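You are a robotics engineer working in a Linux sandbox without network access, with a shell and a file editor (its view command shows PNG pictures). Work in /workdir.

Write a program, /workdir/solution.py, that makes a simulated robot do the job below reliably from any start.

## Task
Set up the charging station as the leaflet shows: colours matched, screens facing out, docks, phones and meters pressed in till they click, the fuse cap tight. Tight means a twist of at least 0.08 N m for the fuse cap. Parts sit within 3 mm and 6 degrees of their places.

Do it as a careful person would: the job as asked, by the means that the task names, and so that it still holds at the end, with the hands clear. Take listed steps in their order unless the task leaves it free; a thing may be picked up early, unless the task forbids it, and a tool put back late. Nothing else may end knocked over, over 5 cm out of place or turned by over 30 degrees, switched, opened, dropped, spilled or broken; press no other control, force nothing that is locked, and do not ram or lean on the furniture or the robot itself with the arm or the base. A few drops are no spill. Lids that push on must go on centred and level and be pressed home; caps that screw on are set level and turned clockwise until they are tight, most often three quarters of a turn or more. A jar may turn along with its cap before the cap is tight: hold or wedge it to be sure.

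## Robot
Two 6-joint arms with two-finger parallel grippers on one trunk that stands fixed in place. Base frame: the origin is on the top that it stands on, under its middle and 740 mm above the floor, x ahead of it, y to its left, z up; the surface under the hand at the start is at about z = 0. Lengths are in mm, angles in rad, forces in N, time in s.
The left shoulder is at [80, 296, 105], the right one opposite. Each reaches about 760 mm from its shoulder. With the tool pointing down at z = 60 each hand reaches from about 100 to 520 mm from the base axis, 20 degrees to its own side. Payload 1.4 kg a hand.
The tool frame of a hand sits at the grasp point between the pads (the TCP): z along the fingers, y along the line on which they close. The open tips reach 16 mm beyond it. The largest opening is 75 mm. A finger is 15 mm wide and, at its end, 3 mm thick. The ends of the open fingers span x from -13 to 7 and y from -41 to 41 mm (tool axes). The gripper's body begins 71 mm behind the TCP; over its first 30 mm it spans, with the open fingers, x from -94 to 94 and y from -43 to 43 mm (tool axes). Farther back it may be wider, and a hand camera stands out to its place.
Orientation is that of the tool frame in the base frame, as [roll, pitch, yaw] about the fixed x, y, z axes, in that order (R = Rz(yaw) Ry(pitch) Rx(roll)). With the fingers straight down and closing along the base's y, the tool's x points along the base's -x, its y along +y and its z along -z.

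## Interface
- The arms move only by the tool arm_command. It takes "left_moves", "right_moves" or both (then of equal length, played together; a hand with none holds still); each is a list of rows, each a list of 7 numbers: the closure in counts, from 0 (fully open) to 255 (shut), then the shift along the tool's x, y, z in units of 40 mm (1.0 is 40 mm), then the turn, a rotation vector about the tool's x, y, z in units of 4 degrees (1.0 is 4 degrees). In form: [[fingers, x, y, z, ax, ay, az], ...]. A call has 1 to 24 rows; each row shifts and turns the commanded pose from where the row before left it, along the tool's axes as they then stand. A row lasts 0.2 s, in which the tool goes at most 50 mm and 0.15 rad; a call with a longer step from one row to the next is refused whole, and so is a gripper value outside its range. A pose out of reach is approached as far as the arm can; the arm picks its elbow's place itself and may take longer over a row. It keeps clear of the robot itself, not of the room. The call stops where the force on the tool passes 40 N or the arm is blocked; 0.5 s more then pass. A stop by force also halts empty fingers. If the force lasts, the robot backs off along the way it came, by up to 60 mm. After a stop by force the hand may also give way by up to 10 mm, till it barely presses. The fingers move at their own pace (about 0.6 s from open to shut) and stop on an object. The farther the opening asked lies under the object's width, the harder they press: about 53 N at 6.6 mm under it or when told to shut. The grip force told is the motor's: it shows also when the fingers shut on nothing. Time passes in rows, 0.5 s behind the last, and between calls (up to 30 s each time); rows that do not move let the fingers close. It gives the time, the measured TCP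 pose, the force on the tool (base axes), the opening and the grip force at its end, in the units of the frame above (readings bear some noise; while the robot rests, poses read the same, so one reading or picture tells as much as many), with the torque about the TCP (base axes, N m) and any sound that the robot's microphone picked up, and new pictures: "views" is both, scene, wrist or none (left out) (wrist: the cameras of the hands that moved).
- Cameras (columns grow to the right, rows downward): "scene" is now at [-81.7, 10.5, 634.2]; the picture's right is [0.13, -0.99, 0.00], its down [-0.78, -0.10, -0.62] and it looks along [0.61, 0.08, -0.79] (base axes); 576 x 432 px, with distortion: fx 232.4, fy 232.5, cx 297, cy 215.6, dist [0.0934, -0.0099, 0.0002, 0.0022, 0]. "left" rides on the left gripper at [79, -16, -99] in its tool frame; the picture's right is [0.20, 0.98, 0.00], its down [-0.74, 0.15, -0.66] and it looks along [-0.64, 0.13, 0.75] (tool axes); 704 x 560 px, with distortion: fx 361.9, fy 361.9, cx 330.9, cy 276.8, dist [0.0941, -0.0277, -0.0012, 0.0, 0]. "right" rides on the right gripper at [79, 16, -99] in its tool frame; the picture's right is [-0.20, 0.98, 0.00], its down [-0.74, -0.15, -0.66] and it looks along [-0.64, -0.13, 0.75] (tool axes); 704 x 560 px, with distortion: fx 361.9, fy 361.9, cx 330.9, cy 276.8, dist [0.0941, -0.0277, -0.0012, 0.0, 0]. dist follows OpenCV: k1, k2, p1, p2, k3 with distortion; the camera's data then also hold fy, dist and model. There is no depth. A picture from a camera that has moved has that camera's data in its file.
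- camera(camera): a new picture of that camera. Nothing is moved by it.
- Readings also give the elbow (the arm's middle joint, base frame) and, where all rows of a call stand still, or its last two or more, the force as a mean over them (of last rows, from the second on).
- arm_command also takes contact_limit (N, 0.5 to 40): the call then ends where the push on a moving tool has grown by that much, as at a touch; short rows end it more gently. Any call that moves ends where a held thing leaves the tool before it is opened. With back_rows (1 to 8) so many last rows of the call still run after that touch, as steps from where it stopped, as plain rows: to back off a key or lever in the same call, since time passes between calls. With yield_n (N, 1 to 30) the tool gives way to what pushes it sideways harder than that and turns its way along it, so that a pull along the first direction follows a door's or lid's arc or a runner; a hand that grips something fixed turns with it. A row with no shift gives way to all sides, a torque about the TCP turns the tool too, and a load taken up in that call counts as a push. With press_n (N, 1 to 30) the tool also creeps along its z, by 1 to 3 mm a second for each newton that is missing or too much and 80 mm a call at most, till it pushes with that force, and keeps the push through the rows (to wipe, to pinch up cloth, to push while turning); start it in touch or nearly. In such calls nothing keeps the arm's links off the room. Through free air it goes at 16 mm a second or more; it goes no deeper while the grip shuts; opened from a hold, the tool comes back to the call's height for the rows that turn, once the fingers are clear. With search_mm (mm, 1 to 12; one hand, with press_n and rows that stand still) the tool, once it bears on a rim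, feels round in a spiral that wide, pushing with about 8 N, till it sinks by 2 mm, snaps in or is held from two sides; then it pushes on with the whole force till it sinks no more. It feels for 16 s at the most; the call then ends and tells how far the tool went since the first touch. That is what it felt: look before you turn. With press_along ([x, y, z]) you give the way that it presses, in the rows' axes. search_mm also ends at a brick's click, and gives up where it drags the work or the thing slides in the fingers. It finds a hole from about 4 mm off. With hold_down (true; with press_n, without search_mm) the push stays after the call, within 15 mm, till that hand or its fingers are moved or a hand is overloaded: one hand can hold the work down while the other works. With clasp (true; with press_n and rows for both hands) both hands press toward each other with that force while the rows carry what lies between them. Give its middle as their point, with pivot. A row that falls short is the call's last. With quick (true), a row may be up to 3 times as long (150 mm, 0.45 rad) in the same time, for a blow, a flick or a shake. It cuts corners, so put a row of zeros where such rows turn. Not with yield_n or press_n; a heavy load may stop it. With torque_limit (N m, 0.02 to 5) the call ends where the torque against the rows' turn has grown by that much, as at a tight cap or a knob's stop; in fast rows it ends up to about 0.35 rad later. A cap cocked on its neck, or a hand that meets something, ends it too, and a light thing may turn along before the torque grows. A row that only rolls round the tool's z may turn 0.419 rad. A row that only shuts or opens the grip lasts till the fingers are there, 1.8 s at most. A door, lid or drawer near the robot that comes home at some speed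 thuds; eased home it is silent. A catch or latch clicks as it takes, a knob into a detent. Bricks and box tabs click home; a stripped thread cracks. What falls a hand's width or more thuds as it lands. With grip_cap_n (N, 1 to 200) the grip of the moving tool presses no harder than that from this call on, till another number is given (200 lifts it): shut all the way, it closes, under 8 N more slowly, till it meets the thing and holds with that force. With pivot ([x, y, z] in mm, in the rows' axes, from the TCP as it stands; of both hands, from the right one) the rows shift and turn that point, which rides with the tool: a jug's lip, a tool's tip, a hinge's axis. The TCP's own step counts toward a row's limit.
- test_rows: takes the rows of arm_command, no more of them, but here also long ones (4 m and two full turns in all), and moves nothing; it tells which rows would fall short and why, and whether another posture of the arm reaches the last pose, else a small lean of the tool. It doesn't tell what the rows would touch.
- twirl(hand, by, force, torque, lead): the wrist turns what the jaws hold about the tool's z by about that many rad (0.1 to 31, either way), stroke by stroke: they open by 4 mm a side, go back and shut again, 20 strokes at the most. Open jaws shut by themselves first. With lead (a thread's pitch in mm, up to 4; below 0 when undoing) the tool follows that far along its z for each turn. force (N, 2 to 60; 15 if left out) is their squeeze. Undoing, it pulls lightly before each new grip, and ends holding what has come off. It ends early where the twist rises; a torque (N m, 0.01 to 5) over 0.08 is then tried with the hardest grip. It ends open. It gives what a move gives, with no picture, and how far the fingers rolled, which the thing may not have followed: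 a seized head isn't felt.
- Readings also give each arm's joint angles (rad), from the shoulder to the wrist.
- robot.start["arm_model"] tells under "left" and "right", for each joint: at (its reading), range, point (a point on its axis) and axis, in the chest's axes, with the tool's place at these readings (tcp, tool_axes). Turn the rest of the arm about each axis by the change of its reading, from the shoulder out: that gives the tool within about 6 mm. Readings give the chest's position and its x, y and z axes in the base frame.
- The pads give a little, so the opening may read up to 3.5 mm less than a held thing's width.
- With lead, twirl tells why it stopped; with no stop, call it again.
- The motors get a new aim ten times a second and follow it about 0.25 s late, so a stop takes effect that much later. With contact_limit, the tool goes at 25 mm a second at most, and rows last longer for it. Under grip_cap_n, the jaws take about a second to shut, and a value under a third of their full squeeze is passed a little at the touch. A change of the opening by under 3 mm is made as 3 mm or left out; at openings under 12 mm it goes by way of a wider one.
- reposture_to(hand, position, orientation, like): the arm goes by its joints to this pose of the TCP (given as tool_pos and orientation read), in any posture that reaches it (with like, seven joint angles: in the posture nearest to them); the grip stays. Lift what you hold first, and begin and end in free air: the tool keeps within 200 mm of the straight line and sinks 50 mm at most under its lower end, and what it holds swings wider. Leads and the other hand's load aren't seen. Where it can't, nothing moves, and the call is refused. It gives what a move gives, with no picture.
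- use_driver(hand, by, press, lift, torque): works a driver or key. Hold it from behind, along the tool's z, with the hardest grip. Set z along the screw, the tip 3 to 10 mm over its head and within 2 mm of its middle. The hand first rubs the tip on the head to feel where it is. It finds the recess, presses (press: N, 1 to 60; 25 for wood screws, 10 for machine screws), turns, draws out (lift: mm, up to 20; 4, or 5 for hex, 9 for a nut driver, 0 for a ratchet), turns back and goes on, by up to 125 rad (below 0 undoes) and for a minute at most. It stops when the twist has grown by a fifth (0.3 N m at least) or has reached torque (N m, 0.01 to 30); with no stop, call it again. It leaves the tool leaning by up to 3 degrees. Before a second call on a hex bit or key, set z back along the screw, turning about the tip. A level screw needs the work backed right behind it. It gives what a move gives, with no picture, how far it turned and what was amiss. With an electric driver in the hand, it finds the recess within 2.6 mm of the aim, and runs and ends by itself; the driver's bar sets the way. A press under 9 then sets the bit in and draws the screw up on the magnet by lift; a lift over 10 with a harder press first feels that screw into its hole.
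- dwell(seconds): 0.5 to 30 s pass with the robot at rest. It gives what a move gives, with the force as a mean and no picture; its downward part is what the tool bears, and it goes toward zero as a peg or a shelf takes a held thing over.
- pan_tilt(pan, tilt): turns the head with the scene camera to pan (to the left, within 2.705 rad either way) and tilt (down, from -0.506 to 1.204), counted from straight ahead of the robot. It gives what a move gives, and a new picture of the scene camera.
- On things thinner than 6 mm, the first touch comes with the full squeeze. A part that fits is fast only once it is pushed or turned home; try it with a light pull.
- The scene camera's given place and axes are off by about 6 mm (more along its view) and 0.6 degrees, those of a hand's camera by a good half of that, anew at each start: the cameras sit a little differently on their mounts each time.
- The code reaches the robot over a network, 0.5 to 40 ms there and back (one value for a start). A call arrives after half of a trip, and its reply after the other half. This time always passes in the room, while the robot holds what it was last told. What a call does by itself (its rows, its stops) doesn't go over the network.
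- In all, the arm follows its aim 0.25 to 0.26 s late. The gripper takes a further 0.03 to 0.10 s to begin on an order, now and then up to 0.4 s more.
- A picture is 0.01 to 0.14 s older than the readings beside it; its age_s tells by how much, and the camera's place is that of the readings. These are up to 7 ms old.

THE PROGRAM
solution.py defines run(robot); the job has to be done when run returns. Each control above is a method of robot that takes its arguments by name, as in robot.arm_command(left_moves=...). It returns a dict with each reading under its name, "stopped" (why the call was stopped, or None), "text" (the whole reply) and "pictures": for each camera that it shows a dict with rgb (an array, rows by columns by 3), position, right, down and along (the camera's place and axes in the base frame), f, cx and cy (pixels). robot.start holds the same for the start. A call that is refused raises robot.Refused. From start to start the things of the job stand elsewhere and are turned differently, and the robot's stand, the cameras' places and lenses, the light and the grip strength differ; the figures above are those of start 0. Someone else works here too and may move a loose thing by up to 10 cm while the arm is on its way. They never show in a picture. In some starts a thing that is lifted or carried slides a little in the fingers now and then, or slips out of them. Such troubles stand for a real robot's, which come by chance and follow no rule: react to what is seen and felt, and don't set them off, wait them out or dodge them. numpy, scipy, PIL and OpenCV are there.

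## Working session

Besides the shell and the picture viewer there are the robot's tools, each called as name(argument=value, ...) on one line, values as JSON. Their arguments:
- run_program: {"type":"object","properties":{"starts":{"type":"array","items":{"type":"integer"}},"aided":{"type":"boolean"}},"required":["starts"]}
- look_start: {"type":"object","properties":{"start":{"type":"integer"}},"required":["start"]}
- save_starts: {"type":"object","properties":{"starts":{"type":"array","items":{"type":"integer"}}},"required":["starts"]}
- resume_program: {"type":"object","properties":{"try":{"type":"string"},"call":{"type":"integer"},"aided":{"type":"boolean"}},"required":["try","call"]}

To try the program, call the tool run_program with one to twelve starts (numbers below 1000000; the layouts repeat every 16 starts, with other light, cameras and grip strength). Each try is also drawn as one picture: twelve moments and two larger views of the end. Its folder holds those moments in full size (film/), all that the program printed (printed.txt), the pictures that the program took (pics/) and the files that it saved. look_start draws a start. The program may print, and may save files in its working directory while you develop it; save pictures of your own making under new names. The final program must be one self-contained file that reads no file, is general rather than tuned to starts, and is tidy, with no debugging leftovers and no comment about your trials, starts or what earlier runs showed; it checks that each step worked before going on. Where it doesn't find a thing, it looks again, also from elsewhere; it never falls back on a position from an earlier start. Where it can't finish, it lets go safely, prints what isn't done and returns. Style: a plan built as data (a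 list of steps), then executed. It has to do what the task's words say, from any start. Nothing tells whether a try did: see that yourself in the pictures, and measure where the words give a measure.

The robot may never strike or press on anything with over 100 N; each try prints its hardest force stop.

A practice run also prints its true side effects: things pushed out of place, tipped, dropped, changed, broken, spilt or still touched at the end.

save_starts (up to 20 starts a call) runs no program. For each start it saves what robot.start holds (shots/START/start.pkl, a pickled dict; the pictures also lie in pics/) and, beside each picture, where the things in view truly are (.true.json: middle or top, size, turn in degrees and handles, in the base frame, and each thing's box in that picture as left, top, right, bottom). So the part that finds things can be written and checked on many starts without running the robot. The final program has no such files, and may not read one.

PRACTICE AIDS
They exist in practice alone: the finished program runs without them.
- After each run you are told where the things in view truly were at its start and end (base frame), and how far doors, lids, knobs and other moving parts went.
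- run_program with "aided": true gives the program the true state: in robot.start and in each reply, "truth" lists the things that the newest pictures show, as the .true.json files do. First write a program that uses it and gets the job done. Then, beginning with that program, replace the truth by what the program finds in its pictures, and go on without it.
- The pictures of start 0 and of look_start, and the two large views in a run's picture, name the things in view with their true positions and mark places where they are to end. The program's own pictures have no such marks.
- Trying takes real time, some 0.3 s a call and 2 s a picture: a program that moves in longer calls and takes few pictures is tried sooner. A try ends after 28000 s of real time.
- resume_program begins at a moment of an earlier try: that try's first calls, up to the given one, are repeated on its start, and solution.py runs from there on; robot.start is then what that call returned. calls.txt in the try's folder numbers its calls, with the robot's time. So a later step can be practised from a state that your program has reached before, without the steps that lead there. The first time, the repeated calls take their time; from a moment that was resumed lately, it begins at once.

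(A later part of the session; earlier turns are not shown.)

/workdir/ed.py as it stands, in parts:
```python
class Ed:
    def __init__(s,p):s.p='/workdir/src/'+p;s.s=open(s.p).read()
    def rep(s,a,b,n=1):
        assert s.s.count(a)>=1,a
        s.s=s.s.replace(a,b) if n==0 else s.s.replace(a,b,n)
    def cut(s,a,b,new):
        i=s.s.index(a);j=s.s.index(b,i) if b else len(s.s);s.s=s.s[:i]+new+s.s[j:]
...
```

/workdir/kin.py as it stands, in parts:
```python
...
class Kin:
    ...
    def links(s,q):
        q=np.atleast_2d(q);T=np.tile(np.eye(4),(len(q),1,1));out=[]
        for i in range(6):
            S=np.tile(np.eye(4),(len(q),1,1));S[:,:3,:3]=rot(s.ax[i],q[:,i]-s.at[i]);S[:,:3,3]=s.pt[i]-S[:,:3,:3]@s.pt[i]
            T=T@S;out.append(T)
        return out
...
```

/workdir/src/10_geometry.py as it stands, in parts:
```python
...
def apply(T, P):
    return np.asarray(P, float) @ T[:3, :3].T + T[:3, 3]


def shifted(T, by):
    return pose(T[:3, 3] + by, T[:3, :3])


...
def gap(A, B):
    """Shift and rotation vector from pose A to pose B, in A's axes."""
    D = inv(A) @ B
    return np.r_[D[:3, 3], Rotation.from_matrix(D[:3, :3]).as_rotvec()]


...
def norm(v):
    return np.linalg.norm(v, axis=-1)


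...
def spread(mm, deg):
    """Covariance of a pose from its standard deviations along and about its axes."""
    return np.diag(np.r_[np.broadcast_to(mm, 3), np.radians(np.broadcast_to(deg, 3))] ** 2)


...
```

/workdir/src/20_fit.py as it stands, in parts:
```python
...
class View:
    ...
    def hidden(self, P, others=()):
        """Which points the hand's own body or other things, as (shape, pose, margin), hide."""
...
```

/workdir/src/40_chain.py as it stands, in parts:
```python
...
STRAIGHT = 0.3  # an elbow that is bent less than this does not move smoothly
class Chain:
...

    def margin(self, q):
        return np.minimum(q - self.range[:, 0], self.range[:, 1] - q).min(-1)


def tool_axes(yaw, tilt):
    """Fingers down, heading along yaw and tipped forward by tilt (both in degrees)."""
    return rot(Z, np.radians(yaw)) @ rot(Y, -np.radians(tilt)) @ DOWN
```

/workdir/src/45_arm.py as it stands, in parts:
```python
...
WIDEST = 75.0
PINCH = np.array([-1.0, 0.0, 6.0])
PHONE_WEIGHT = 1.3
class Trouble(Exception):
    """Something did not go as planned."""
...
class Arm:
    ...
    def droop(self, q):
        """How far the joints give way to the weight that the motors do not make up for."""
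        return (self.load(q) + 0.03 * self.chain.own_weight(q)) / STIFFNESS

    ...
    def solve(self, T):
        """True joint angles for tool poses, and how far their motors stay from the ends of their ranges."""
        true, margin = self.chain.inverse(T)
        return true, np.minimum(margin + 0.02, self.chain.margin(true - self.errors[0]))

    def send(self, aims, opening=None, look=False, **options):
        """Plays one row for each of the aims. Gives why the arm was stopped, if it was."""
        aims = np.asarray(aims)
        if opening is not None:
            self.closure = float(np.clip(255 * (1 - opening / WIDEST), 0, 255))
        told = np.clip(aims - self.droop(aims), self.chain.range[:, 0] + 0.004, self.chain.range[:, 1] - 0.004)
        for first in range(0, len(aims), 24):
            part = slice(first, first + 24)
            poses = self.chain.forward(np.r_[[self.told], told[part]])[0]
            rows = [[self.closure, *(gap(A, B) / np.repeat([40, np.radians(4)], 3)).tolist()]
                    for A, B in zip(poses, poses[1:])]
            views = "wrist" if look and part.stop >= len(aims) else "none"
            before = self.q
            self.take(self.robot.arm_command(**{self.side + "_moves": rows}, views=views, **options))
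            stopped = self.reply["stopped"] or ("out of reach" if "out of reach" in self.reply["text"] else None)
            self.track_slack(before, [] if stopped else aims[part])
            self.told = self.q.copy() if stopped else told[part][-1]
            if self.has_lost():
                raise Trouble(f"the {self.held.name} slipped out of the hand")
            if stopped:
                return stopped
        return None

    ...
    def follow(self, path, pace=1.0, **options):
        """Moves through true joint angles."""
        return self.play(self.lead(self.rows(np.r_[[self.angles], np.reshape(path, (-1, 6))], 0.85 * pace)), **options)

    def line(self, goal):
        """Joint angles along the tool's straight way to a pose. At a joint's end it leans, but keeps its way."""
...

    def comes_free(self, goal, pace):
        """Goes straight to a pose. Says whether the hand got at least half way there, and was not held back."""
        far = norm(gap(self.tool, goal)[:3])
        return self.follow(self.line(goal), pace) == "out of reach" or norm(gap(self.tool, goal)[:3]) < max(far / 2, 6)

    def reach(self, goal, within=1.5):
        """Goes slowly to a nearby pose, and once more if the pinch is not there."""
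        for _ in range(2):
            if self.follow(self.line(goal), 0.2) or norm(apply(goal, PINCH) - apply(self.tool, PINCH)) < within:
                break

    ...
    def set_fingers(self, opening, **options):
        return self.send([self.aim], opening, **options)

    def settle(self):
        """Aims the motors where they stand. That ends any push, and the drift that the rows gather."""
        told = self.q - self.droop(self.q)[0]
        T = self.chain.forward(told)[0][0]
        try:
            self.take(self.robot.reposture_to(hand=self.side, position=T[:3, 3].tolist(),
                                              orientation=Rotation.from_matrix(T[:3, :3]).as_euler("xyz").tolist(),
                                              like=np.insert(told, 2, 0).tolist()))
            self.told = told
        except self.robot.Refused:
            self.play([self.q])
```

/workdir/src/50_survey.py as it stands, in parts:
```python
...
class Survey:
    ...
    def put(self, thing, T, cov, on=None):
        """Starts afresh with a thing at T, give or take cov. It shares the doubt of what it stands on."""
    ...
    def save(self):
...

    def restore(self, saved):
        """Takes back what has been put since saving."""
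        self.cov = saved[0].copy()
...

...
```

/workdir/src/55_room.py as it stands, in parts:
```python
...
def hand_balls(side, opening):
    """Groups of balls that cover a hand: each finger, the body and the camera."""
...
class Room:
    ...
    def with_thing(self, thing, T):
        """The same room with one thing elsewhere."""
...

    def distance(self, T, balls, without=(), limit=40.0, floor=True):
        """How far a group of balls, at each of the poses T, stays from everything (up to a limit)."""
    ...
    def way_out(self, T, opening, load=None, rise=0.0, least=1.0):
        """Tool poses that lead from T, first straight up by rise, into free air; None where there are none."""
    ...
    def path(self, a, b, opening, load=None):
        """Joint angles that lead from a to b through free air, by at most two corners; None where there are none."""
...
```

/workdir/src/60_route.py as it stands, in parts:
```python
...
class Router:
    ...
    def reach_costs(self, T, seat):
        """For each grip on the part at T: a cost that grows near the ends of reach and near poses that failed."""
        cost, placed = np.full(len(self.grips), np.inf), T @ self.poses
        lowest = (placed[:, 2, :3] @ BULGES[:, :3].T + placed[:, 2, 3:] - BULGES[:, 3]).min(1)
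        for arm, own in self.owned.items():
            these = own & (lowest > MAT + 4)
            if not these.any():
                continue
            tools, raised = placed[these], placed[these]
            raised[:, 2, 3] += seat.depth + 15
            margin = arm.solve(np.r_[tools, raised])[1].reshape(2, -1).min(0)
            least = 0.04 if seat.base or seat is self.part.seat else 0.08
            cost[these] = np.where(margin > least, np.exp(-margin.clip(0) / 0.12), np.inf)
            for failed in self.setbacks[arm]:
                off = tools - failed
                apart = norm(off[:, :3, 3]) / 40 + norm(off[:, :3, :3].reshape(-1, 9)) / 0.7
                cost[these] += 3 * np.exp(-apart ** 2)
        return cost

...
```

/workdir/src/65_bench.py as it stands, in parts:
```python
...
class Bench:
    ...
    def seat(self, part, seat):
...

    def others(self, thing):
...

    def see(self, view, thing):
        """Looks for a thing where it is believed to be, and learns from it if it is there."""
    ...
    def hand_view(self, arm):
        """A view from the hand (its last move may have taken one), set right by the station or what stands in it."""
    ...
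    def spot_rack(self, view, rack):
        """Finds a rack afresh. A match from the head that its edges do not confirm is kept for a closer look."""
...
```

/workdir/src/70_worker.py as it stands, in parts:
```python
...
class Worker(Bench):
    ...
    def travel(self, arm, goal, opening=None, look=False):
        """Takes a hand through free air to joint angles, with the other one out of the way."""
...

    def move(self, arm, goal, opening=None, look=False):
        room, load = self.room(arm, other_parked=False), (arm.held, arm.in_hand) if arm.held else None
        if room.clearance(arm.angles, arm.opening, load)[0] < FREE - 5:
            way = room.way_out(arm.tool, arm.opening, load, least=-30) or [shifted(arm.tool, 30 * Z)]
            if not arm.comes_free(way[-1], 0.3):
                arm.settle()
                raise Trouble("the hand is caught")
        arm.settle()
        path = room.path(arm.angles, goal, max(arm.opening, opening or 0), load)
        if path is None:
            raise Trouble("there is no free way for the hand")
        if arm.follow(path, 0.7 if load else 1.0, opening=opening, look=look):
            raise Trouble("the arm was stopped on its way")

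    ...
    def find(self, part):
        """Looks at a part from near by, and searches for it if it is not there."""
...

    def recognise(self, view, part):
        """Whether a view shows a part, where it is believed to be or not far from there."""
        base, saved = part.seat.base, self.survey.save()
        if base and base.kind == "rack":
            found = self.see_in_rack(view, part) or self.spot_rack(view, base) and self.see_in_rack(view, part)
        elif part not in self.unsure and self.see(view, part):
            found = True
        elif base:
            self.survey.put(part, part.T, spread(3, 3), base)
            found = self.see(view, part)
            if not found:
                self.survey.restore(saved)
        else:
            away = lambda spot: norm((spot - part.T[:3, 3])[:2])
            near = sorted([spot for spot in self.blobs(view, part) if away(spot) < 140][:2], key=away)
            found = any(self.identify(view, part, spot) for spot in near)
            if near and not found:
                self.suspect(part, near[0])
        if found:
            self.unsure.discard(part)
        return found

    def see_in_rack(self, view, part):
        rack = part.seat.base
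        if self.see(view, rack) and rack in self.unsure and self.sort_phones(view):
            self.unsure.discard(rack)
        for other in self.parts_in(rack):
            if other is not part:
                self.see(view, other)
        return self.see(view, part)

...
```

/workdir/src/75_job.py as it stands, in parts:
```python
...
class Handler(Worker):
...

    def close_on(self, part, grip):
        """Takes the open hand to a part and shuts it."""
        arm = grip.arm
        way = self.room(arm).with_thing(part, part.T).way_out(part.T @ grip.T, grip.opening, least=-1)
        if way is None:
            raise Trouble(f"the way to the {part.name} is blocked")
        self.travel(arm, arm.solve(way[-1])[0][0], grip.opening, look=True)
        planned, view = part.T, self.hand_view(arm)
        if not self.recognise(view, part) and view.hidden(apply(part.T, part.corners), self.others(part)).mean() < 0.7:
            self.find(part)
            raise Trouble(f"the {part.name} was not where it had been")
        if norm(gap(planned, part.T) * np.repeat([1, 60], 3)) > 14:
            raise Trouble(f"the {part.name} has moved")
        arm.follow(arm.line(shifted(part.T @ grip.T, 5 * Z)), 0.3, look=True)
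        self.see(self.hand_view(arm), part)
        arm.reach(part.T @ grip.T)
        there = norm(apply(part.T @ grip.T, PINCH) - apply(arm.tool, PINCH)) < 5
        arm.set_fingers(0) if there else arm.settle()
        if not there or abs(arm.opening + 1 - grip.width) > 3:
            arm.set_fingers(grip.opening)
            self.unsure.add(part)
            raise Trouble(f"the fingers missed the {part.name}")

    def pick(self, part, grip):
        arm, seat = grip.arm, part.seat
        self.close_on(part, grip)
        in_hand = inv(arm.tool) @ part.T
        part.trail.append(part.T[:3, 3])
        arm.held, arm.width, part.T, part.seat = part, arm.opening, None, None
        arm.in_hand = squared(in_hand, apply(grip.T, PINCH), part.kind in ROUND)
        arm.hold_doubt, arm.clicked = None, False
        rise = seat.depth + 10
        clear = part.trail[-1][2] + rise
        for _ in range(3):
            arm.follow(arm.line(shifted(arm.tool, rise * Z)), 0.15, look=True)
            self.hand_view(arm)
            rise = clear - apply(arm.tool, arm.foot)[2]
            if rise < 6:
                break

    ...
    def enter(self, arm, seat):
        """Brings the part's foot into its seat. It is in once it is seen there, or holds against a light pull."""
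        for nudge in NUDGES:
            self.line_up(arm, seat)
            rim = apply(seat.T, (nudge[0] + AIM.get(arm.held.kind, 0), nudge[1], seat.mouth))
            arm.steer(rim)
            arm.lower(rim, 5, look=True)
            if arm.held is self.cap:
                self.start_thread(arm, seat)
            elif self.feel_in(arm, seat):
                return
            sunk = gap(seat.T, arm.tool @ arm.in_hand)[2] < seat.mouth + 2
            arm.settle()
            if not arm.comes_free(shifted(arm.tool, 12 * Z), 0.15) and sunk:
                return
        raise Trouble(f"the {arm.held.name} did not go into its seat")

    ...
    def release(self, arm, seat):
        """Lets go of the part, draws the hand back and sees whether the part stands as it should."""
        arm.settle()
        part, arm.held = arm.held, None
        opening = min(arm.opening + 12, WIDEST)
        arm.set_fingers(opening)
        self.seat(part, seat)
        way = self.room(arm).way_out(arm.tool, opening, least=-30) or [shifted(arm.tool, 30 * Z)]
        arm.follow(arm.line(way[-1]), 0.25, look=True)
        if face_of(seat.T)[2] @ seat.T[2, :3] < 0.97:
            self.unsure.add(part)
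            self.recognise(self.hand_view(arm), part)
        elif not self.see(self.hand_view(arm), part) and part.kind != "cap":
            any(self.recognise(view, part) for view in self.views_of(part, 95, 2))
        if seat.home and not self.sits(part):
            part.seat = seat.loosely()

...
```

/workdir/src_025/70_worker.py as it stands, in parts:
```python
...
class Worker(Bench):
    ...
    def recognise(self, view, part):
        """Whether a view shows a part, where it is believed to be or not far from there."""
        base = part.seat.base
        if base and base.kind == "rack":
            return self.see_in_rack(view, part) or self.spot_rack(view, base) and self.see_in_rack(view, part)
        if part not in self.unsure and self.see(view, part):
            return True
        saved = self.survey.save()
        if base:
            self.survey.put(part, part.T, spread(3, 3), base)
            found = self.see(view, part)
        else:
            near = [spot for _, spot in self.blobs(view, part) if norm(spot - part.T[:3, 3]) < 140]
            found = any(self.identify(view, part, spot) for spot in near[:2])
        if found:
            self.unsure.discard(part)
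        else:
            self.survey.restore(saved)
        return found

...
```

```bash
cd /workdir; cat > /tmp/e.py <<'E'
import sys;sys.path.insert(0,'/workdir')
from ed import Ed
with Ed('40_chain.py') as e:
    e.rep('''    def margin(self, q):
        return np.minimum(q - self.range[:, 0], self.range[:, 1] - q).min(-1)
''','''    def margin(self, q):
        return np.minimum(q - self.range[:, 0], self.range[:, 1] - q).min(-1)

    def crook(self, q):
        """How far the elbow is bent."""
        return q[..., 2] - self.home[2] + np.angle(self.links[2] / self.links[1])

    def limited(self, q):
        """Joint angles within their ranges, with the arm drawn in where the elbow would be all but straight."""
        q = q + np.maximum(STRAIGHT - 0.07 - self.crook(q), 0)[..., None] * (0, -0.5, 1, -0.5, 0, 0)
        return np.clip(q, self.range[:, 0] + 0.004, self.range[:, 1] - 0.004)
''')
with Ed('45_arm.py') as e:
    e.rep('told = np.clip(aims - self.droop(aims), self.chain.range[:, 0] + 0.004, self.chain.range[:, 1] - 0.004)','told = self.chain.limited(aims - self.droop(aims))')
    e.rep('''        told = self.q - self.droop(self.q)[0]
        T =''','''        told = self.chain.limited(self.q - self.droop(self.q)[0])
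        T =''')
    e.rep('def comes_free(self, goal, pace):','def comes_free(self, goal, pace, within):')
    e.rep('''        return self.follow(self.line(goal), pace) == "out of reach" or norm(gap(self.tool, goal)[:3]) < max(far / 2, 6)
''','''        stopped = self.follow(self.line(goal), pace)
        return stopped == "out of reach" or norm(gap(self.tool, goal)[:3]) < max(far / 2, within)
''')
with Ed('60_route.py') as e:
    e.rep('''            margin = arm.solve(np.r_[tools, raised])[1].reshape(2, -1).min(0)
''','''            q, margin = arm.solve(np.r_[tools, raised])
            crook, margin = np.reshape([arm.chain.crook(q), margin], (2, 2, -1)).min(1)
''')
    e.rep('''            cost[these] = np.where(margin > least, np.exp(-margin.clip(0) / 0.12), np.inf)
''','''            strain = np.exp(-margin.clip(0) / 0.12) + 2 * np.exp((STRAIGHT + 0.05 - crook) / 0.1)
            cost[these] = np.where(margin > least, strain, np.inf)
''')
with Ed('70_worker.py') as e:
    e.rep('arm.comes_free(way[-1], 0.3)','arm.comes_free(way[-1], 0.25, 10)')
    e.cut('''        base, saved = part.seat.base, self.survey.save()
''','''        else:
            away =''','''        base = part.seat.base
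        if base and base.kind == "rack":
            found = (self.see_in_rack(view, part) or self.see_askew(view, part)
                     or self.spot_rack(view, base) and self.see_in_rack(view, part))
        elif part not in self.unsure and self.see(view, part):
            found = True
        elif base:
            found = self.see_askew(view, part)
''')
    e.rep('''    def see_in_rack(self, view, part):
''','''    def see_askew(self, view, part):
        """Looks for a part that may lean in its seat. A meter can lean a long way."""
        saved = self.survey.save()
        for lean in (3, 16) if part.kind == "meter" else (3,):
            self.survey.put(part, part.T, spread(3, (lean, 1.5 + lean / 2, 3)), part.seat.base)
            if self.see(view, part):
                return True
            self.survey.restore(saved)
        return False

    def see_in_rack(self, view, part):
''')
with Ed('75_job.py') as e:
    e.cut('    def close_on(self, part, grip):','    def pick(self, part, grip):','''    def way_to(self, part, grip):
        """The opening that keeps the fingers farthest from both a part and its neighbours, and the shift that leads away."""
        room, T = self.room(grip.arm).with_thing(part, part.T), part.T @ grip.T

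        def spare(opening):
            fingers = np.concatenate(hand_balls(grip.arm.side, round(opening))[:2])
            return min(room.distance(T[None], fingers, [part], floor=False)[0], (opening - grip.width) / 2) + opening / 20

        for opening in sorted({min(grip.opening + more, WIDEST) for more in (0, 3, 6, 9)}, key=spare, reverse=True):
            way = room.way_out(T, opening, least=-1)
            if way:
                return opening, (way[-1] - T)[:3, 3]
        raise Trouble(f"the way to the {part.name} is blocked")

    def hover(self, part, grip):
        """Takes the open hand to just above a part, by way of a look at it. Gives the opening."""
        arm, planned, (opening, away) = grip.arm, part.T, self.way_to(part, grip)
        self.travel(arm, arm.solve(shifted(planned @ grip.T, away))[0][0], opening, look=True)
        view = self.hand_view(arm)
        if not self.recognise(view, part) and view.hidden(apply(part.T, part.corners), self.others(part)).mean() < 0.7:
            self.find(part)
            raise Trouble(f"the {part.name} was not where it had been")
        if norm(gap(planned, part.T) * np.repeat([1, 60], 3)) > 14:
            raise Trouble(f"the {part.name} has moved")
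        T = part.T @ grip.T
        if arm.solve([T, shifted(T, (part.seat.depth + 10) * Z)])[1].min() < 0.02:
            raise Trouble(f"the {part.name} is out of reach with this grip")
        overlap = apply(part.T, part.corners)[:, 2].max() - apply(T, FINGERTIP)[2]
        arm.follow(arm.line(shifted(T, away * min((overlap + 4) / max(away[2], 1), 1))), 0.3)
        return opening

    def close_on(self, part, grip):
        """Lowers the open hand over a part and shuts it. A hand that is held up on the way goes no farther."""
        arm, opening = grip.arm, self.hover(part, grip)

        def within(mm):
            return norm(apply(part.T @ grip.T, PINCH) - apply(arm.tool, PINCH)) < mm

        arm.follow(arm.line(shifted(part.T @ grip.T, 5 * Z)), 0.13, look=True)
        if within(14):
            self.see(self.hand_view(arm), part)
            arm.reach(part.T @ grip.T)
        there = within(5)
        arm.set_fingers(0) if there else arm.settle()
        if not there or abs(arm.opening + 1 - grip.width) > 3:
            arm.set_fingers(opening)
            self.unsure.add(part)
            raise Trouble(f"the fingers missed the {part.name}")

''')
    e.rep('arm.comes_free(shifted(arm.tool, 12 * Z), 0.15)','arm.comes_free(shifted(arm.tool, 12 * Z), 0.15, 6)')
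    e.rep('arm.follow(arm.line(way[-1]), 0.25, look=True)','arm.follow(arm.line(way[-1]), 0.17, look=True)')
with Ed('45_arm.py') as e:
    e.rep('PINCH = np.array([-1.0, 0.0, 6.0])','PINCH, FINGERTIP = np.array([(-1.0, 0.0, 6.0), (-6.0, 0.0, 15.0)])')
E
python /tmp/e.py; python build.py; awk 'length>120{print FNR": "$0}' src/*.py; cat exp_drop.py | head -50; cat plantest.py | head -40
```

```text
2561 lines
89:         """The opening that keeps the fingers farthest from both a part and its neighbours, and the shift that leads away."""
94:             return min(room.distance(T[None], fingers, [part], floor=False)[0], (opening - grip.width) / 2) + opening / 20
class Dropper:
    def __init__(s,r,n): s.r=r;s.start=r.start;s.Refused=r.Refused;s.count=None;s.rng=np.random.default_rng(n);s.done=set();s.job=None;s.D={}
    def __getattr__(s,name): return getattr(s.r,name)
    def arm_command(s,**k):
        side='left' if 'left_moves' in k else 'right';rows=k[side+'_moves']
        arm=s.job and s.job.arms[side=='right']
        if not(arm and arm.held and arm.held.kind=='dock' and arm.held.name not in s.done):return s.r.arm_command(**k)
        D=s.D.setdefault(arm.held.name,s.rng.choice([6,12,20,35,60,90]));home=s.job.seats['dock',arm.held.name.split()[0]].T[:3,3]
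        T=arm.tool;count=None
        for i,r in enumerate(rows):
            T=T@step(np.array(r[1:])*np.repeat([40,np.radians(4)],3));p=apply(T,arm.foot)
            if norm((p-home)[:2])<D and p[2]>home[2]+10:count=i;break
        if count is None:return s.r.arm_command(**k)
        cut=[list(r) for r in rows[:count+2]]
        for r in cut[count:]:r[0]=255*(1-(arm.width+7)/75)
        s.done.add(arm.held.name)
        s.r.arm_command(**{side+'_moves':cut[:24],'views':'none'})
        rep=s.r.arm_command(**{side+'_moves':[[255,0,0,0,0,0,0]],'views':'none'})
        return {**rep,'stopped':'left'}
def experiment(robot,n):
    robot=Dropper(robot,n)
    job=Job(robot);robot.job=job
    job.attempt(Step("surveying the bench", job.survey_bench, ()))
    P=job.plan()
    undone=[st.what for stage in (P[0],P[4],P[5],P[6],P[9]) for st in job.work_through(stage)]
    _print('drops',len(robot.done),'undone',undone)
from data import *
LAY=pickle.load(open('layouts.pkl','rb'))
def world(d):
    L=load(d)
    class R:start=L[0]['rep']
    b=Job(R);lay=LAY[d];z=np.zeros((6,6))
    b.survey.put(b.station,flat_pose(*lay['S'][:3,3]),z);b.survey.put(b.leaflet,lay['leaflet'],z)
    for k in RACKS:b.put(b.racks[k],lay[k],z)
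    for ph,f in zip(b.phones.values(),(1,3,0,2)):b.seat(ph,Seat(b.racks['phone'],pose(RACKS['phone'][1][f]),24,SLOT_PLAY['phone']))
    for c in BAYS:b.put(b.docks[c],lay[c],z)
    b.put(b.cap,lay['dark'],z)
    for a in b.arms:a.q=a.parked
    return b
def desc(part,T,g):
    W=T@g.T;return '%s%.0f'%(g.arm.side[0],np.degrees(np.arccos(-W[2,2])))
if __name__=='__main__':
  for k in map(int,sys.argv[1:]):
    d=RUNS[k];b=world(d);t0=time.time();print('==',k,b.station.T[:2,3].round())
    ff=lambda k:sorted(BAYS,key=lambda c:-norm(b.seats[k,c].T[:3,3]-b.racks[k].T[:3,3]))
    steps=[([b.fuse],b.seats['fuse']),([b.cap],b.seats['cap'])]+[(b.rests,b.seats['rest',c]) for c in ff('rest')]+[([b.docks[c]],b.seats['dock',c]) for c in BAYS]+[([b.phones[c]],b.seats['phone',c]) for c in ('green','red','blue','yellow')]+[(b.meters,b.seats['meter',c]) for c in ff('meter')]
    o=[]
    for parts,seat in steps:
        if parts is b.rests and not b.occupant(b.seats['rest',ff('rest')[0]]):
            for c,dk in b.docks.items():
                x,y,_=apply(inv(b.station.T),dk.T[:3,3])
                if x>60 and -230<y<200:
                    _,legs=b.route([dk],b.seats['dock',c],2);o.append('fetch '+desc(dk,dk.T,legs[0][0]));b.seat(dk,legs[0][1])
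        t1=time.time();parts=[p for p in parts if p.seat.base is not b.station];part=parts[0]
        try:
            part,legs=b.route(parts,seat);T=part.T;txt=[]
            for g,s in legs:txt.append(desc(part,T,g));T=s.T
        except Trouble as e:txt=['NONE']
        b.seat(part,seat);o.append(part.kind[:2]+str(parts.index(part))*(len(parts)>1)+':'+'+'.join(txt)+('(%.0fs)'%(time.time()-t1) if time.time()-t1>3 else ''))
    print(' '.join(o),'%.0f s'%(time.time()-t0),flush=True)
```

```bash
cd /workdir && ls && wc -l src/*.py && awk 'length>120 {print FILENAME": "FNR}' src/*.py && diff -r src_031 src | head -300
```

```text
__pycache__
an1.py
an2.py
an3.py
an4.py
an5.py
an6.py
ba0.pkl
ba0.py
ba1.pkl
ba1.py
ba2.pkl
ba2.py
big.py
bl.py
build.py
cal1.py
cal2.pkl
cal2.py
capcheck.py
coll.py
data.py
db1.py
dev.py
devtail.py
ed.py
exp_drop.py
final_v1.py
fing.py
g1.py
g2.py
id1.py
id2.py
kin.py
layouts.pkl
lg.sh
m1.pkl
m1.py
m2.py
mi.py
mi2.py
mksnap.py
mont.py
parts.py
pics
pk.py
plantest.py
plot.py
rp.py
rt1.py
rt2.py
rt3.py
runs
self2.pkl
selfc.py
selfc2.py
selfc3.py
shots
sl.py
slides.py
sm.py
snap.py
solution.py
src
src_019
src_020
src_025
src_027
src_031
st1.py
start0
t.pkl
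t.py
t2.py
tb1.py
tb2.py
tb3.py
v
vis.py
xlib.py
    18 src/00_head.py
   147 src/10_geometry.py
   266 src/20_fit.py
    75 src/30_models.py
   146 src/35_spot.py
    99 src/40_chain.py
   254 src/45_arm.py
   108 src/50_survey.py
   245 src/55_room.py
   164 src/60_route.py
   275 src/65_bench.py
   205 src/70_worker.py
   310 src/75_job.py
   144 src/80_plan.py
  2456 total
src/75_job.py: 89
src/75_job.py: 94
diff -r src_031/00_head.py src/00_head.py
0a1,7
> """Sets up the charging station: the fuse and its cap, then the back rests, docks, phones and meters.
> 
> Things are found by fitting the edges of their shapes to the cameras' pictures. A Kalman filter over these fits keeps
> the poses of all things and the errors of both arms. Each part is carried by the grips that a router picks for it, by
> way of other places if need be, and is felt into its seat and pressed home. Job.plan lists the steps; run takes them.
> Lengths are in mm, poses are 4 x 4 matrices in the robot's base frame.
> """
12d18
< 
diff -r src_031/10_geometry.py src/10_geometry.py
0a1
> 
106c107
<         """At which share of the way from eye to each of the points P this body begins (1: nowhere), and by which face."""
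---
>         """At which share of the way from eye to each point P this body begins (1: nowhere), and by which face."""
diff -r src_031/20_fit.py src/20_fit.py
0a1,2
> 
> 
21,24d22
<     def moved(self, by):
<         return Shape([Solid(solid.points + by, solid.tone) for solid in self.solids],
<                      [(a + by, b + by, *rest) for a, b, *rest in self.marks])
< 
54c52,53
<     return [(a + z * Z, b + z * Z, *((-unit(a + b), Z) if on_top else (-Z, unit(a + b))), tone, 0) for a, b in zip(P, P[1:])]
---
>     return [(a + z * Z, b + z * Z, *((-unit(a + b), Z) if on_top else (-Z, unit(a + b))), tone, 0)
>             for a, b in zip(P, P[1:])]
170c169,170
<                 keep &= (owner == i) | (owner < 0) | (tone != solid.tone) | ~solid.hides(eye, eye + 3 * (P + 1.5 * out - eye))
---
>                 backed = solid.hides(eye, eye + 3 * (P + 1.5 * out - eye))
>                 keep &= (owner == i) | (owner < 0) | (tone != solid.tone) | ~backed
176c176
<         self.P, self.uv = P, view.lens(Q)
---
>         self.uv = view.lens(Q)
251c251
<         edges = self.edges = Edges(self.view, self.shape, self.T, self.others, 2.5)
---
>         edges = Edges(self.view, self.shape, self.T, self.others, 2.5)
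diff -r src_031/30_models.py src/30_models.py
1a2
> 
25,26c26,29
< STATION = LABELS + HOUSING + FUSE_HOLDER + Shape([], [m for bay in BAYS for kind in HOLES for m in hole_marks(kind, bay)])
< LEAFLET = Shape([Solid([(x + back, y, z) for x, z in ((0, 0), (160, 258)) for y in (-213, 213) for back in (0, 2)], "light")])
---
> MOUTHS = Shape([], [m for bay in BAYS for kind in HOLES for m in hole_marks(kind, bay)])
> STATION = LABELS + HOUSING + FUSE_HOLDER + MOUTHS
> LEAFLET = Shape([Solid([(x + back, y, z) for x, z in ((0, 0), (160, 258))
>                         for y in (-213, 213) for back in (0, 2)], "light")])
diff -r src_031/35_spot.py src/35_spot.py
1a2
> 
38c39,40
<     return patches + [(solid.points + foot, look) for foot in sorted(feet, key=lambda p: -p[0]) for solid, look in contents]
---
>     return patches + [(solid.points + foot, look) for foot in sorted(feet, key=lambda p: -p[0])
>                       for solid, look in contents]
77c79,80
<             best = max((match_sketch(view, patches, best[1] @ pose(R=rot(Z, k * turn)), 5) for k in (-1, 0, 1)), key=lambda t: t[0])
---
>             best = max((match_sketch(view, patches, best[1] @ pose(R=rot(Z, k * turn)), 5) for k in (-1, 0, 1)),
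>                        key=lambda t: t[0])
87c90,91
<         found += [match_sketch(view, patches, best @ step(d), reach) for d, (_, best) in zip(shakes, itertools.cycle(found))]
---
>         found += [match_sketch(view, patches, best @ step(d), reach)
>                   for d, (_, best) in zip(shakes, itertools.cycle(found))]
110c114
<         """The share of the thing's area that a pose leaves unexplained: by its colour, and by an even light on each face."""
---
>         """The share of the thing's area that a pose leaves unexplained: by colour, and by even light on each face."""
125c129
<     """Places of patches of one look that suit a thing of this size, the best first. known: (points, margin) to leave out."""
---
>     """Places of patches of one look and about this size, the best first. known: (points, margin) to leave out."""
132c136,137
<             cv2.polylines(mask, [hull], True, 0, max(1, int(2 * margin * view.focus[0] / norm(points.mean(0) - view.T[:3, 3]))))
---
>             width = int(2 * margin * view.focus[0] / norm(points.mean(0) - view.T[:3, 3]))
>             cv2.polylines(mask, [hull], True, 0, max(1, width))
diff -r src_031/40_chain.py src/40_chain.py
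1a2
> 
84a86,94
> 
>     def crook(self, q):
>         """How far the elbow is bent."""
>         return q[..., 2] - self.home[2] + np.angle(self.links[2] / self.links[1])
> 
>     def limited(self, q):
>         """Joint angles within their ranges, with the arm drawn in where the elbow would be all but straight."""
>         q = q + np.maximum(STRAIGHT - 0.07 - self.crook(q), 0)[..., None] * (0, -0.5, 1, -0.5, 0, 0)
>         return np.clip(q, self.range[:, 0] + 0.004, self.range[:, 1] - 0.004)
diff -r src_031/45_arm.py src/45_arm.py
1a2
> 
11c12
< PINCH = np.array([-1.0, 0.0, 6.0])
---
> PINCH, FINGERTIP = np.array([(-1.0, 0.0, 6.0), (-6.0, 0.0, 15.0)])
40c41,42
<         self.parked = self.solve(pose((220, 380 if side == "left" else -320, 280), tool_axes(15 * (side == "left"), 45)))[0][0]
---
>         y, heading = (380, 15) if side == "left" else (-320, 0)
>         self.parked = self.solve(pose((220, y, 280), tool_axes(heading, 45)))[0][0]
51c53
<         self.opening, self.force = float(value("finger_gap")), value("contact_force")
---
>         self.opening = float(value("finger_gap"))
110c112
<         told = np.clip(aims - self.droop(aims), self.chain.range[:, 0] + 0.004, self.chain.range[:, 1] - 0.004)
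---
>         told = self.chain.limited(aims - self.droop(aims))
151c153,154
<         path = np.concatenate([np.linspace(a, b, n, endpoint=False) for a, b, n in zip(path, path[1:], pieces)] + [path[-1:]])
---
>         path = np.concatenate([np.linspace(a, b, n, endpoint=False) for a, b, n in zip(path, path[1:], pieces)]
>                               + [path[-1:]])
154,155c157,158
<         cost = np.max([norm(np.diff(T[:, :3, 3], axis=0)) / 45, turn / 0.135, abs(np.diff(path, axis=0)).max(1) / 0.2], 0)
<         cost = np.r_[0, np.cumsum(cost + 1e-9)]
---
>         shift, swing = norm(np.diff(T[:, :3, 3], axis=0)), abs(np.diff(path, axis=0)).max(1)
>         cost = np.r_[0, np.cumsum(np.max([shift / 45, turn / 0.135, swing / 0.2], 0) + 1e-9)]
157c160,161
<             speeds = np.minimum(pace, np.minimum(0.4 * np.arange(1, count + 1), 0.12 * 2.2 ** np.arange(count)[::-1].clip(0, 9)))
---
>             rising, falling = 0.4 * np.arange(1, count + 1), 0.12 * 2.2 ** np.arange(count)[::-1].clip(0, 9)
>             speeds = np.minimum(pace, np.minimum(rising, falling))
184c188
<         """Joint angles along the straight way of the tool to a pose. At a joint's end the tool leans, but keeps its way."""
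---
>         """Joint angles along the tool's straight way to a pose. At a joint's end it leans, but keeps its way."""
195c199
<     def comes_free(self, goal, pace):
---
>     def comes_free(self, goal, pace, within):
198c202,203
<         return self.follow(self.line(goal), pace) == "out of reach" or norm(gap(self.tool, goal)[:3]) < max(far / 2, 6)
---
>         stopped = self.follow(self.line(goal), pace)
>         return stopped == "out of reach" or norm(gap(self.tool, goal)[:3]) < max(far / 2, within)
241c246
<         told = self.q - self.droop(self.q)[0]
---
>         told = self.chain.limited(self.q - self.droop(self.q)[0])
244,245c249,251
<             self.take(self.robot.reposture_to(hand=self.side, position=T[:3, 3].tolist(), like=np.insert(told, 2, 0).tolist(),
<                                               orientation=Rotation.from_matrix(T[:3, :3]).as_euler("xyz").tolist()))
---
>             self.take(self.robot.reposture_to(hand=self.side, position=T[:3, 3].tolist(),
>                                               orientation=Rotation.from_matrix(T[:3, :3]).as_euler("xyz").tolist(),
>                                               like=np.insert(told, 2, 0).tolist()))
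diff -r src_031/50_survey.py src/50_survey.py
1a2
> 
4c5,7
< ERROR_DOUBT = np.array([[35, 25, 25, 50, 40, 70], [0.1, 1.5, 2.5, 6, 6, 3], [1.2, 1, 1, 1.2, 1.2, 1.2], [2.5, 2, 2.5, 4, 4, 4]]) / 1000
---
> # Per joint: the doubt of its offset, its sag, its backlash and the local rest.
> ERROR_DOUBT = np.array([[35, 25, 25, 50, 40, 70], [0.1, 1.5, 2.5, 6, 6, 3],
>                         [1.2, 1, 1, 1.2, 1.2, 1.2], [2.5, 2, 2.5, 4, 4, 4]]) / 1000
15c18,19
<         self.slot = {key: np.arange(end - size, end) for key, size, end in zip([*arms, None, *things], sizes, np.cumsum(sizes))}
---
>         self.slot = {key: np.arange(end - size, end)
>                      for key, size, end in zip([*arms, None, *things], sizes, np.cumsum(sizes))}
diff -r src_031/55_room.py src/55_room.py
1a2
> 
18c19,20
<     return np.sqrt(np.einsum("...k,...k", out, out)) + np.minimum(np.maximum(np.maximum(d[..., 0], d[..., 1]), d[..., 2]), 0)
---
>     within = np.minimum(np.maximum(np.maximum(d[..., 0], d[..., 1]), d[..., 2]), 0)
>     return np.sqrt(np.einsum("...k,...k", out, out)) + within
81c83
<     """A place for a part on a base thing (None: the bench). The hand sets the part in by depth; let go, it sinks by drop.
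---
>     """A place for a part on a base thing (None: the bench).
83c85,86
<     The way in is narrow from the height mouth down. A part is to end in its home.
---
>     The hand sets the part in by depth; let go, it sinks by drop. The way in is narrow from the height mouth down.
>     A part is to end in its home.
172c175,176
<         return (np.minimum(off_line(P, foot, foot + 82 * Z) - 66, off_line(P, joints[:, [1]], joints[:, [2]]) - 38) - balls[:, 3]).min(1)
---
>         off = np.minimum(off_line(P, foot, foot + 82 * Z) - 66, off_line(P, joints[:, [1]], joints[:, [2]]) - 38)
>         return (off - balls[:, 3]).min(1)
175c179
<         """By how many N a push down on a point stays under the hardest one, because its aim comes too near the arm itself."""
---
>         """By how many N a push down on a point falls short, because its aim comes too near the arm itself."""
178c182,183
<         return 4 * np.logical_or.accumulate([self.off_itself(q + force * give, opening) < 0 for force in range(10, 35, 4)]).sum(0)
---
>         halted = [self.off_itself(q + force * give, opening) < 0 for force in range(10, 35, 4)]
>         return 4 * np.logical_or.accumulate(halted).sum(0)
205c210,211
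<         return [start, shifted(start, ways[way] * lengths[length])] if np.isfinite(cost.min()) and clear[0, 0] > least - 3 else None
---
>         found = np.isfinite(cost.min()) and clear[0, 0] > least - 3
>         return [start, shifted(start, ways[way] * lengths[length])] if found else None
diff -r src_031/60_route.py src/60_route.py
1a2
> 
31c32,33
<         grips.append(Grip(arm, T, width, ((tilt - best) / 25) ** 2 + (0.8 if deep else 0.1) * k + 0.3 * (width != wide)))
---
>         cost = ((tilt - best) / 25) ** 2 + (0.8 if deep else 0.1) * k + 0.3 * (width != wide)
>         grips.append(Grip(arm, T, width, cost))
36c38
<     """Grips on a part that lies with its axis up on top, leaning toward its axis ahead. offset: the pinch from its middle."""
---
>     """Grips on a part that lies with its axis up on top. They lean toward its axis ahead, offset from its middle."""
76c78
<         """For each grip on the part at T: a cost that grows near the ends of the arm's reach and near poses that failed."""
---
>         """For each grip on the part at T: a cost that grows near the ends of reach and near poses that failed."""
85,86c87,91
<             margin = arm.solve(np.r_[tools, raised])[1].reshape(2, -1).min(0)
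<             cost[these] = np.where(margin > (0.04 if seat.base or seat is self.part.seat else 0.08), np.exp(-margin.clip(0) / 0.12), np.inf)
---
>             q, margin = arm.solve(np.r_[tools, raised])
>             crook, margin = np.reshape([arm.chain.crook(q), margin], (2, 2, -1)).min(1)
>             least = 0.04 if seat.base or seat is self.part.seat else 0.08
>             strain = np.exp(-margin.clip(0) / 0.12) + 2 * np.exp((STRAIGHT + 0.05 - crook) / 0.1)
>             cost[these] = np.where(margin > least, strain, np.inf)
88c93,94
<                 apart = norm(tools[:, :3, 3] - failed[:3, 3]) / 40 + norm((tools - failed)[:, :3, :3].reshape(-1, 9)) / 0.7
---
>                 off = tools - failed
>                 apart = norm(off[:, :3, 3]) / 40 + norm(off[:, :3, :3].reshape(-1, 9)) / 0.7
93c99
<         """For each usable grip on the part at T: a cost for things that are near the hand, block its view or limit its push."""
---
>         """For each usable grip on the part at T: a cost for what is near the hand, blinds it or limits its push."""
130,131c136,138
<                 costs[fresh[0]] += self.crowding(poses[fresh[0]], seats[fresh[0]], np.isfinite(costs[fresh[0]])) - UNSEEN
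<                 looked.add(fresh[0])
---
>                 at = fresh[0]
>                 costs[at] += self.crowding(poses[at], seats[at], np.isfinite(costs[at])) - UNSEEN
>                 looked.add(at)
diff -r src_031/65_bench.py src/65_bench.py
1a2
> 
42c43,44
<             "cap": Seat(self.station, pose((*HOLDER, 6.5)), 13.5, spread((0.3, 0.3, 2), (1, 1, 0.1)), home=True, mouth=3.5)}
---
>             "cap": Seat(self.station, pose((*HOLDER, 6.5)), 13.5, spread((0.3, 0.3, 2), (1, 1, 0.1)),
>                         home=True, mouth=3.5)}
56c58,59
<         return Room(arm, other.chain.forward(other.parked if other_parked else other.angles)[0][0], self.things, self.survey)
---
>         other_hand = other.chain.forward(other.parked if other_parked else other.angles)[0][0]
>         return Room(arm, other_hand, self.things, self.survey)
110c113,114
<         good = any(fit.count >= count and fit.support >= support for count, support in ENOUGH.get(thing.kind, [(20, 0.65)]))
---
>         good = any(fit.count >= count and fit.support >= support
>                    for count, support in ENOUGH.get(thing.kind, [(20, 0.65)]))
119c123
<         """A view from the hand, from its last move if that took one, set right by the station or else by what stands in it."""
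---
>         """A view from the hand (its last move may have taken one), set right by the station or what stands in it."""
123c127,128
<         view.holds_part = arm.held is not None and self.see_held(view)
---
>         if arm.held:
>             self.see_held(view)
149c154
<             return False
---
>             return
154c159,160
<         steady, slid = (np.linalg.inv(soften @ fit.info + prior) for prior in (np.linalg.inv(arm.hold_doubt), fit.prior))
---
>         steady, slid = (np.linalg.inv(soften @ fit.info + prior)
>                         for prior in (np.linalg.inv(arm.hold_doubt), fit.prior))
158d163
<         return True
191c196,197
<         matches = spot_sketch(view, rack_sketch(kind, feet), MAT, range(-40, 41, 10), None if rack.T is None else rack.T[:3, 3])
---
>         around = None if rack.T is None else rack.T[:3, 3]
>         matches = spot_sketch(view, rack_sketch(kind, feet), MAT, range(-40, 41, 10), around)
202c208
<         """Spots on the bench, then on the station, where the view shows something that may be the part, the likeliest first."""
---
>         """Spots on the bench, then on the station, where a view shows what may be the part, the likeliest first."""
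227c233,234
<                 level = resting(part, face, np.r_[apply(fit.T, part.middle)[:2], spot[2]], yaw_of(fit.T[:3, :3] @ face.T))
```

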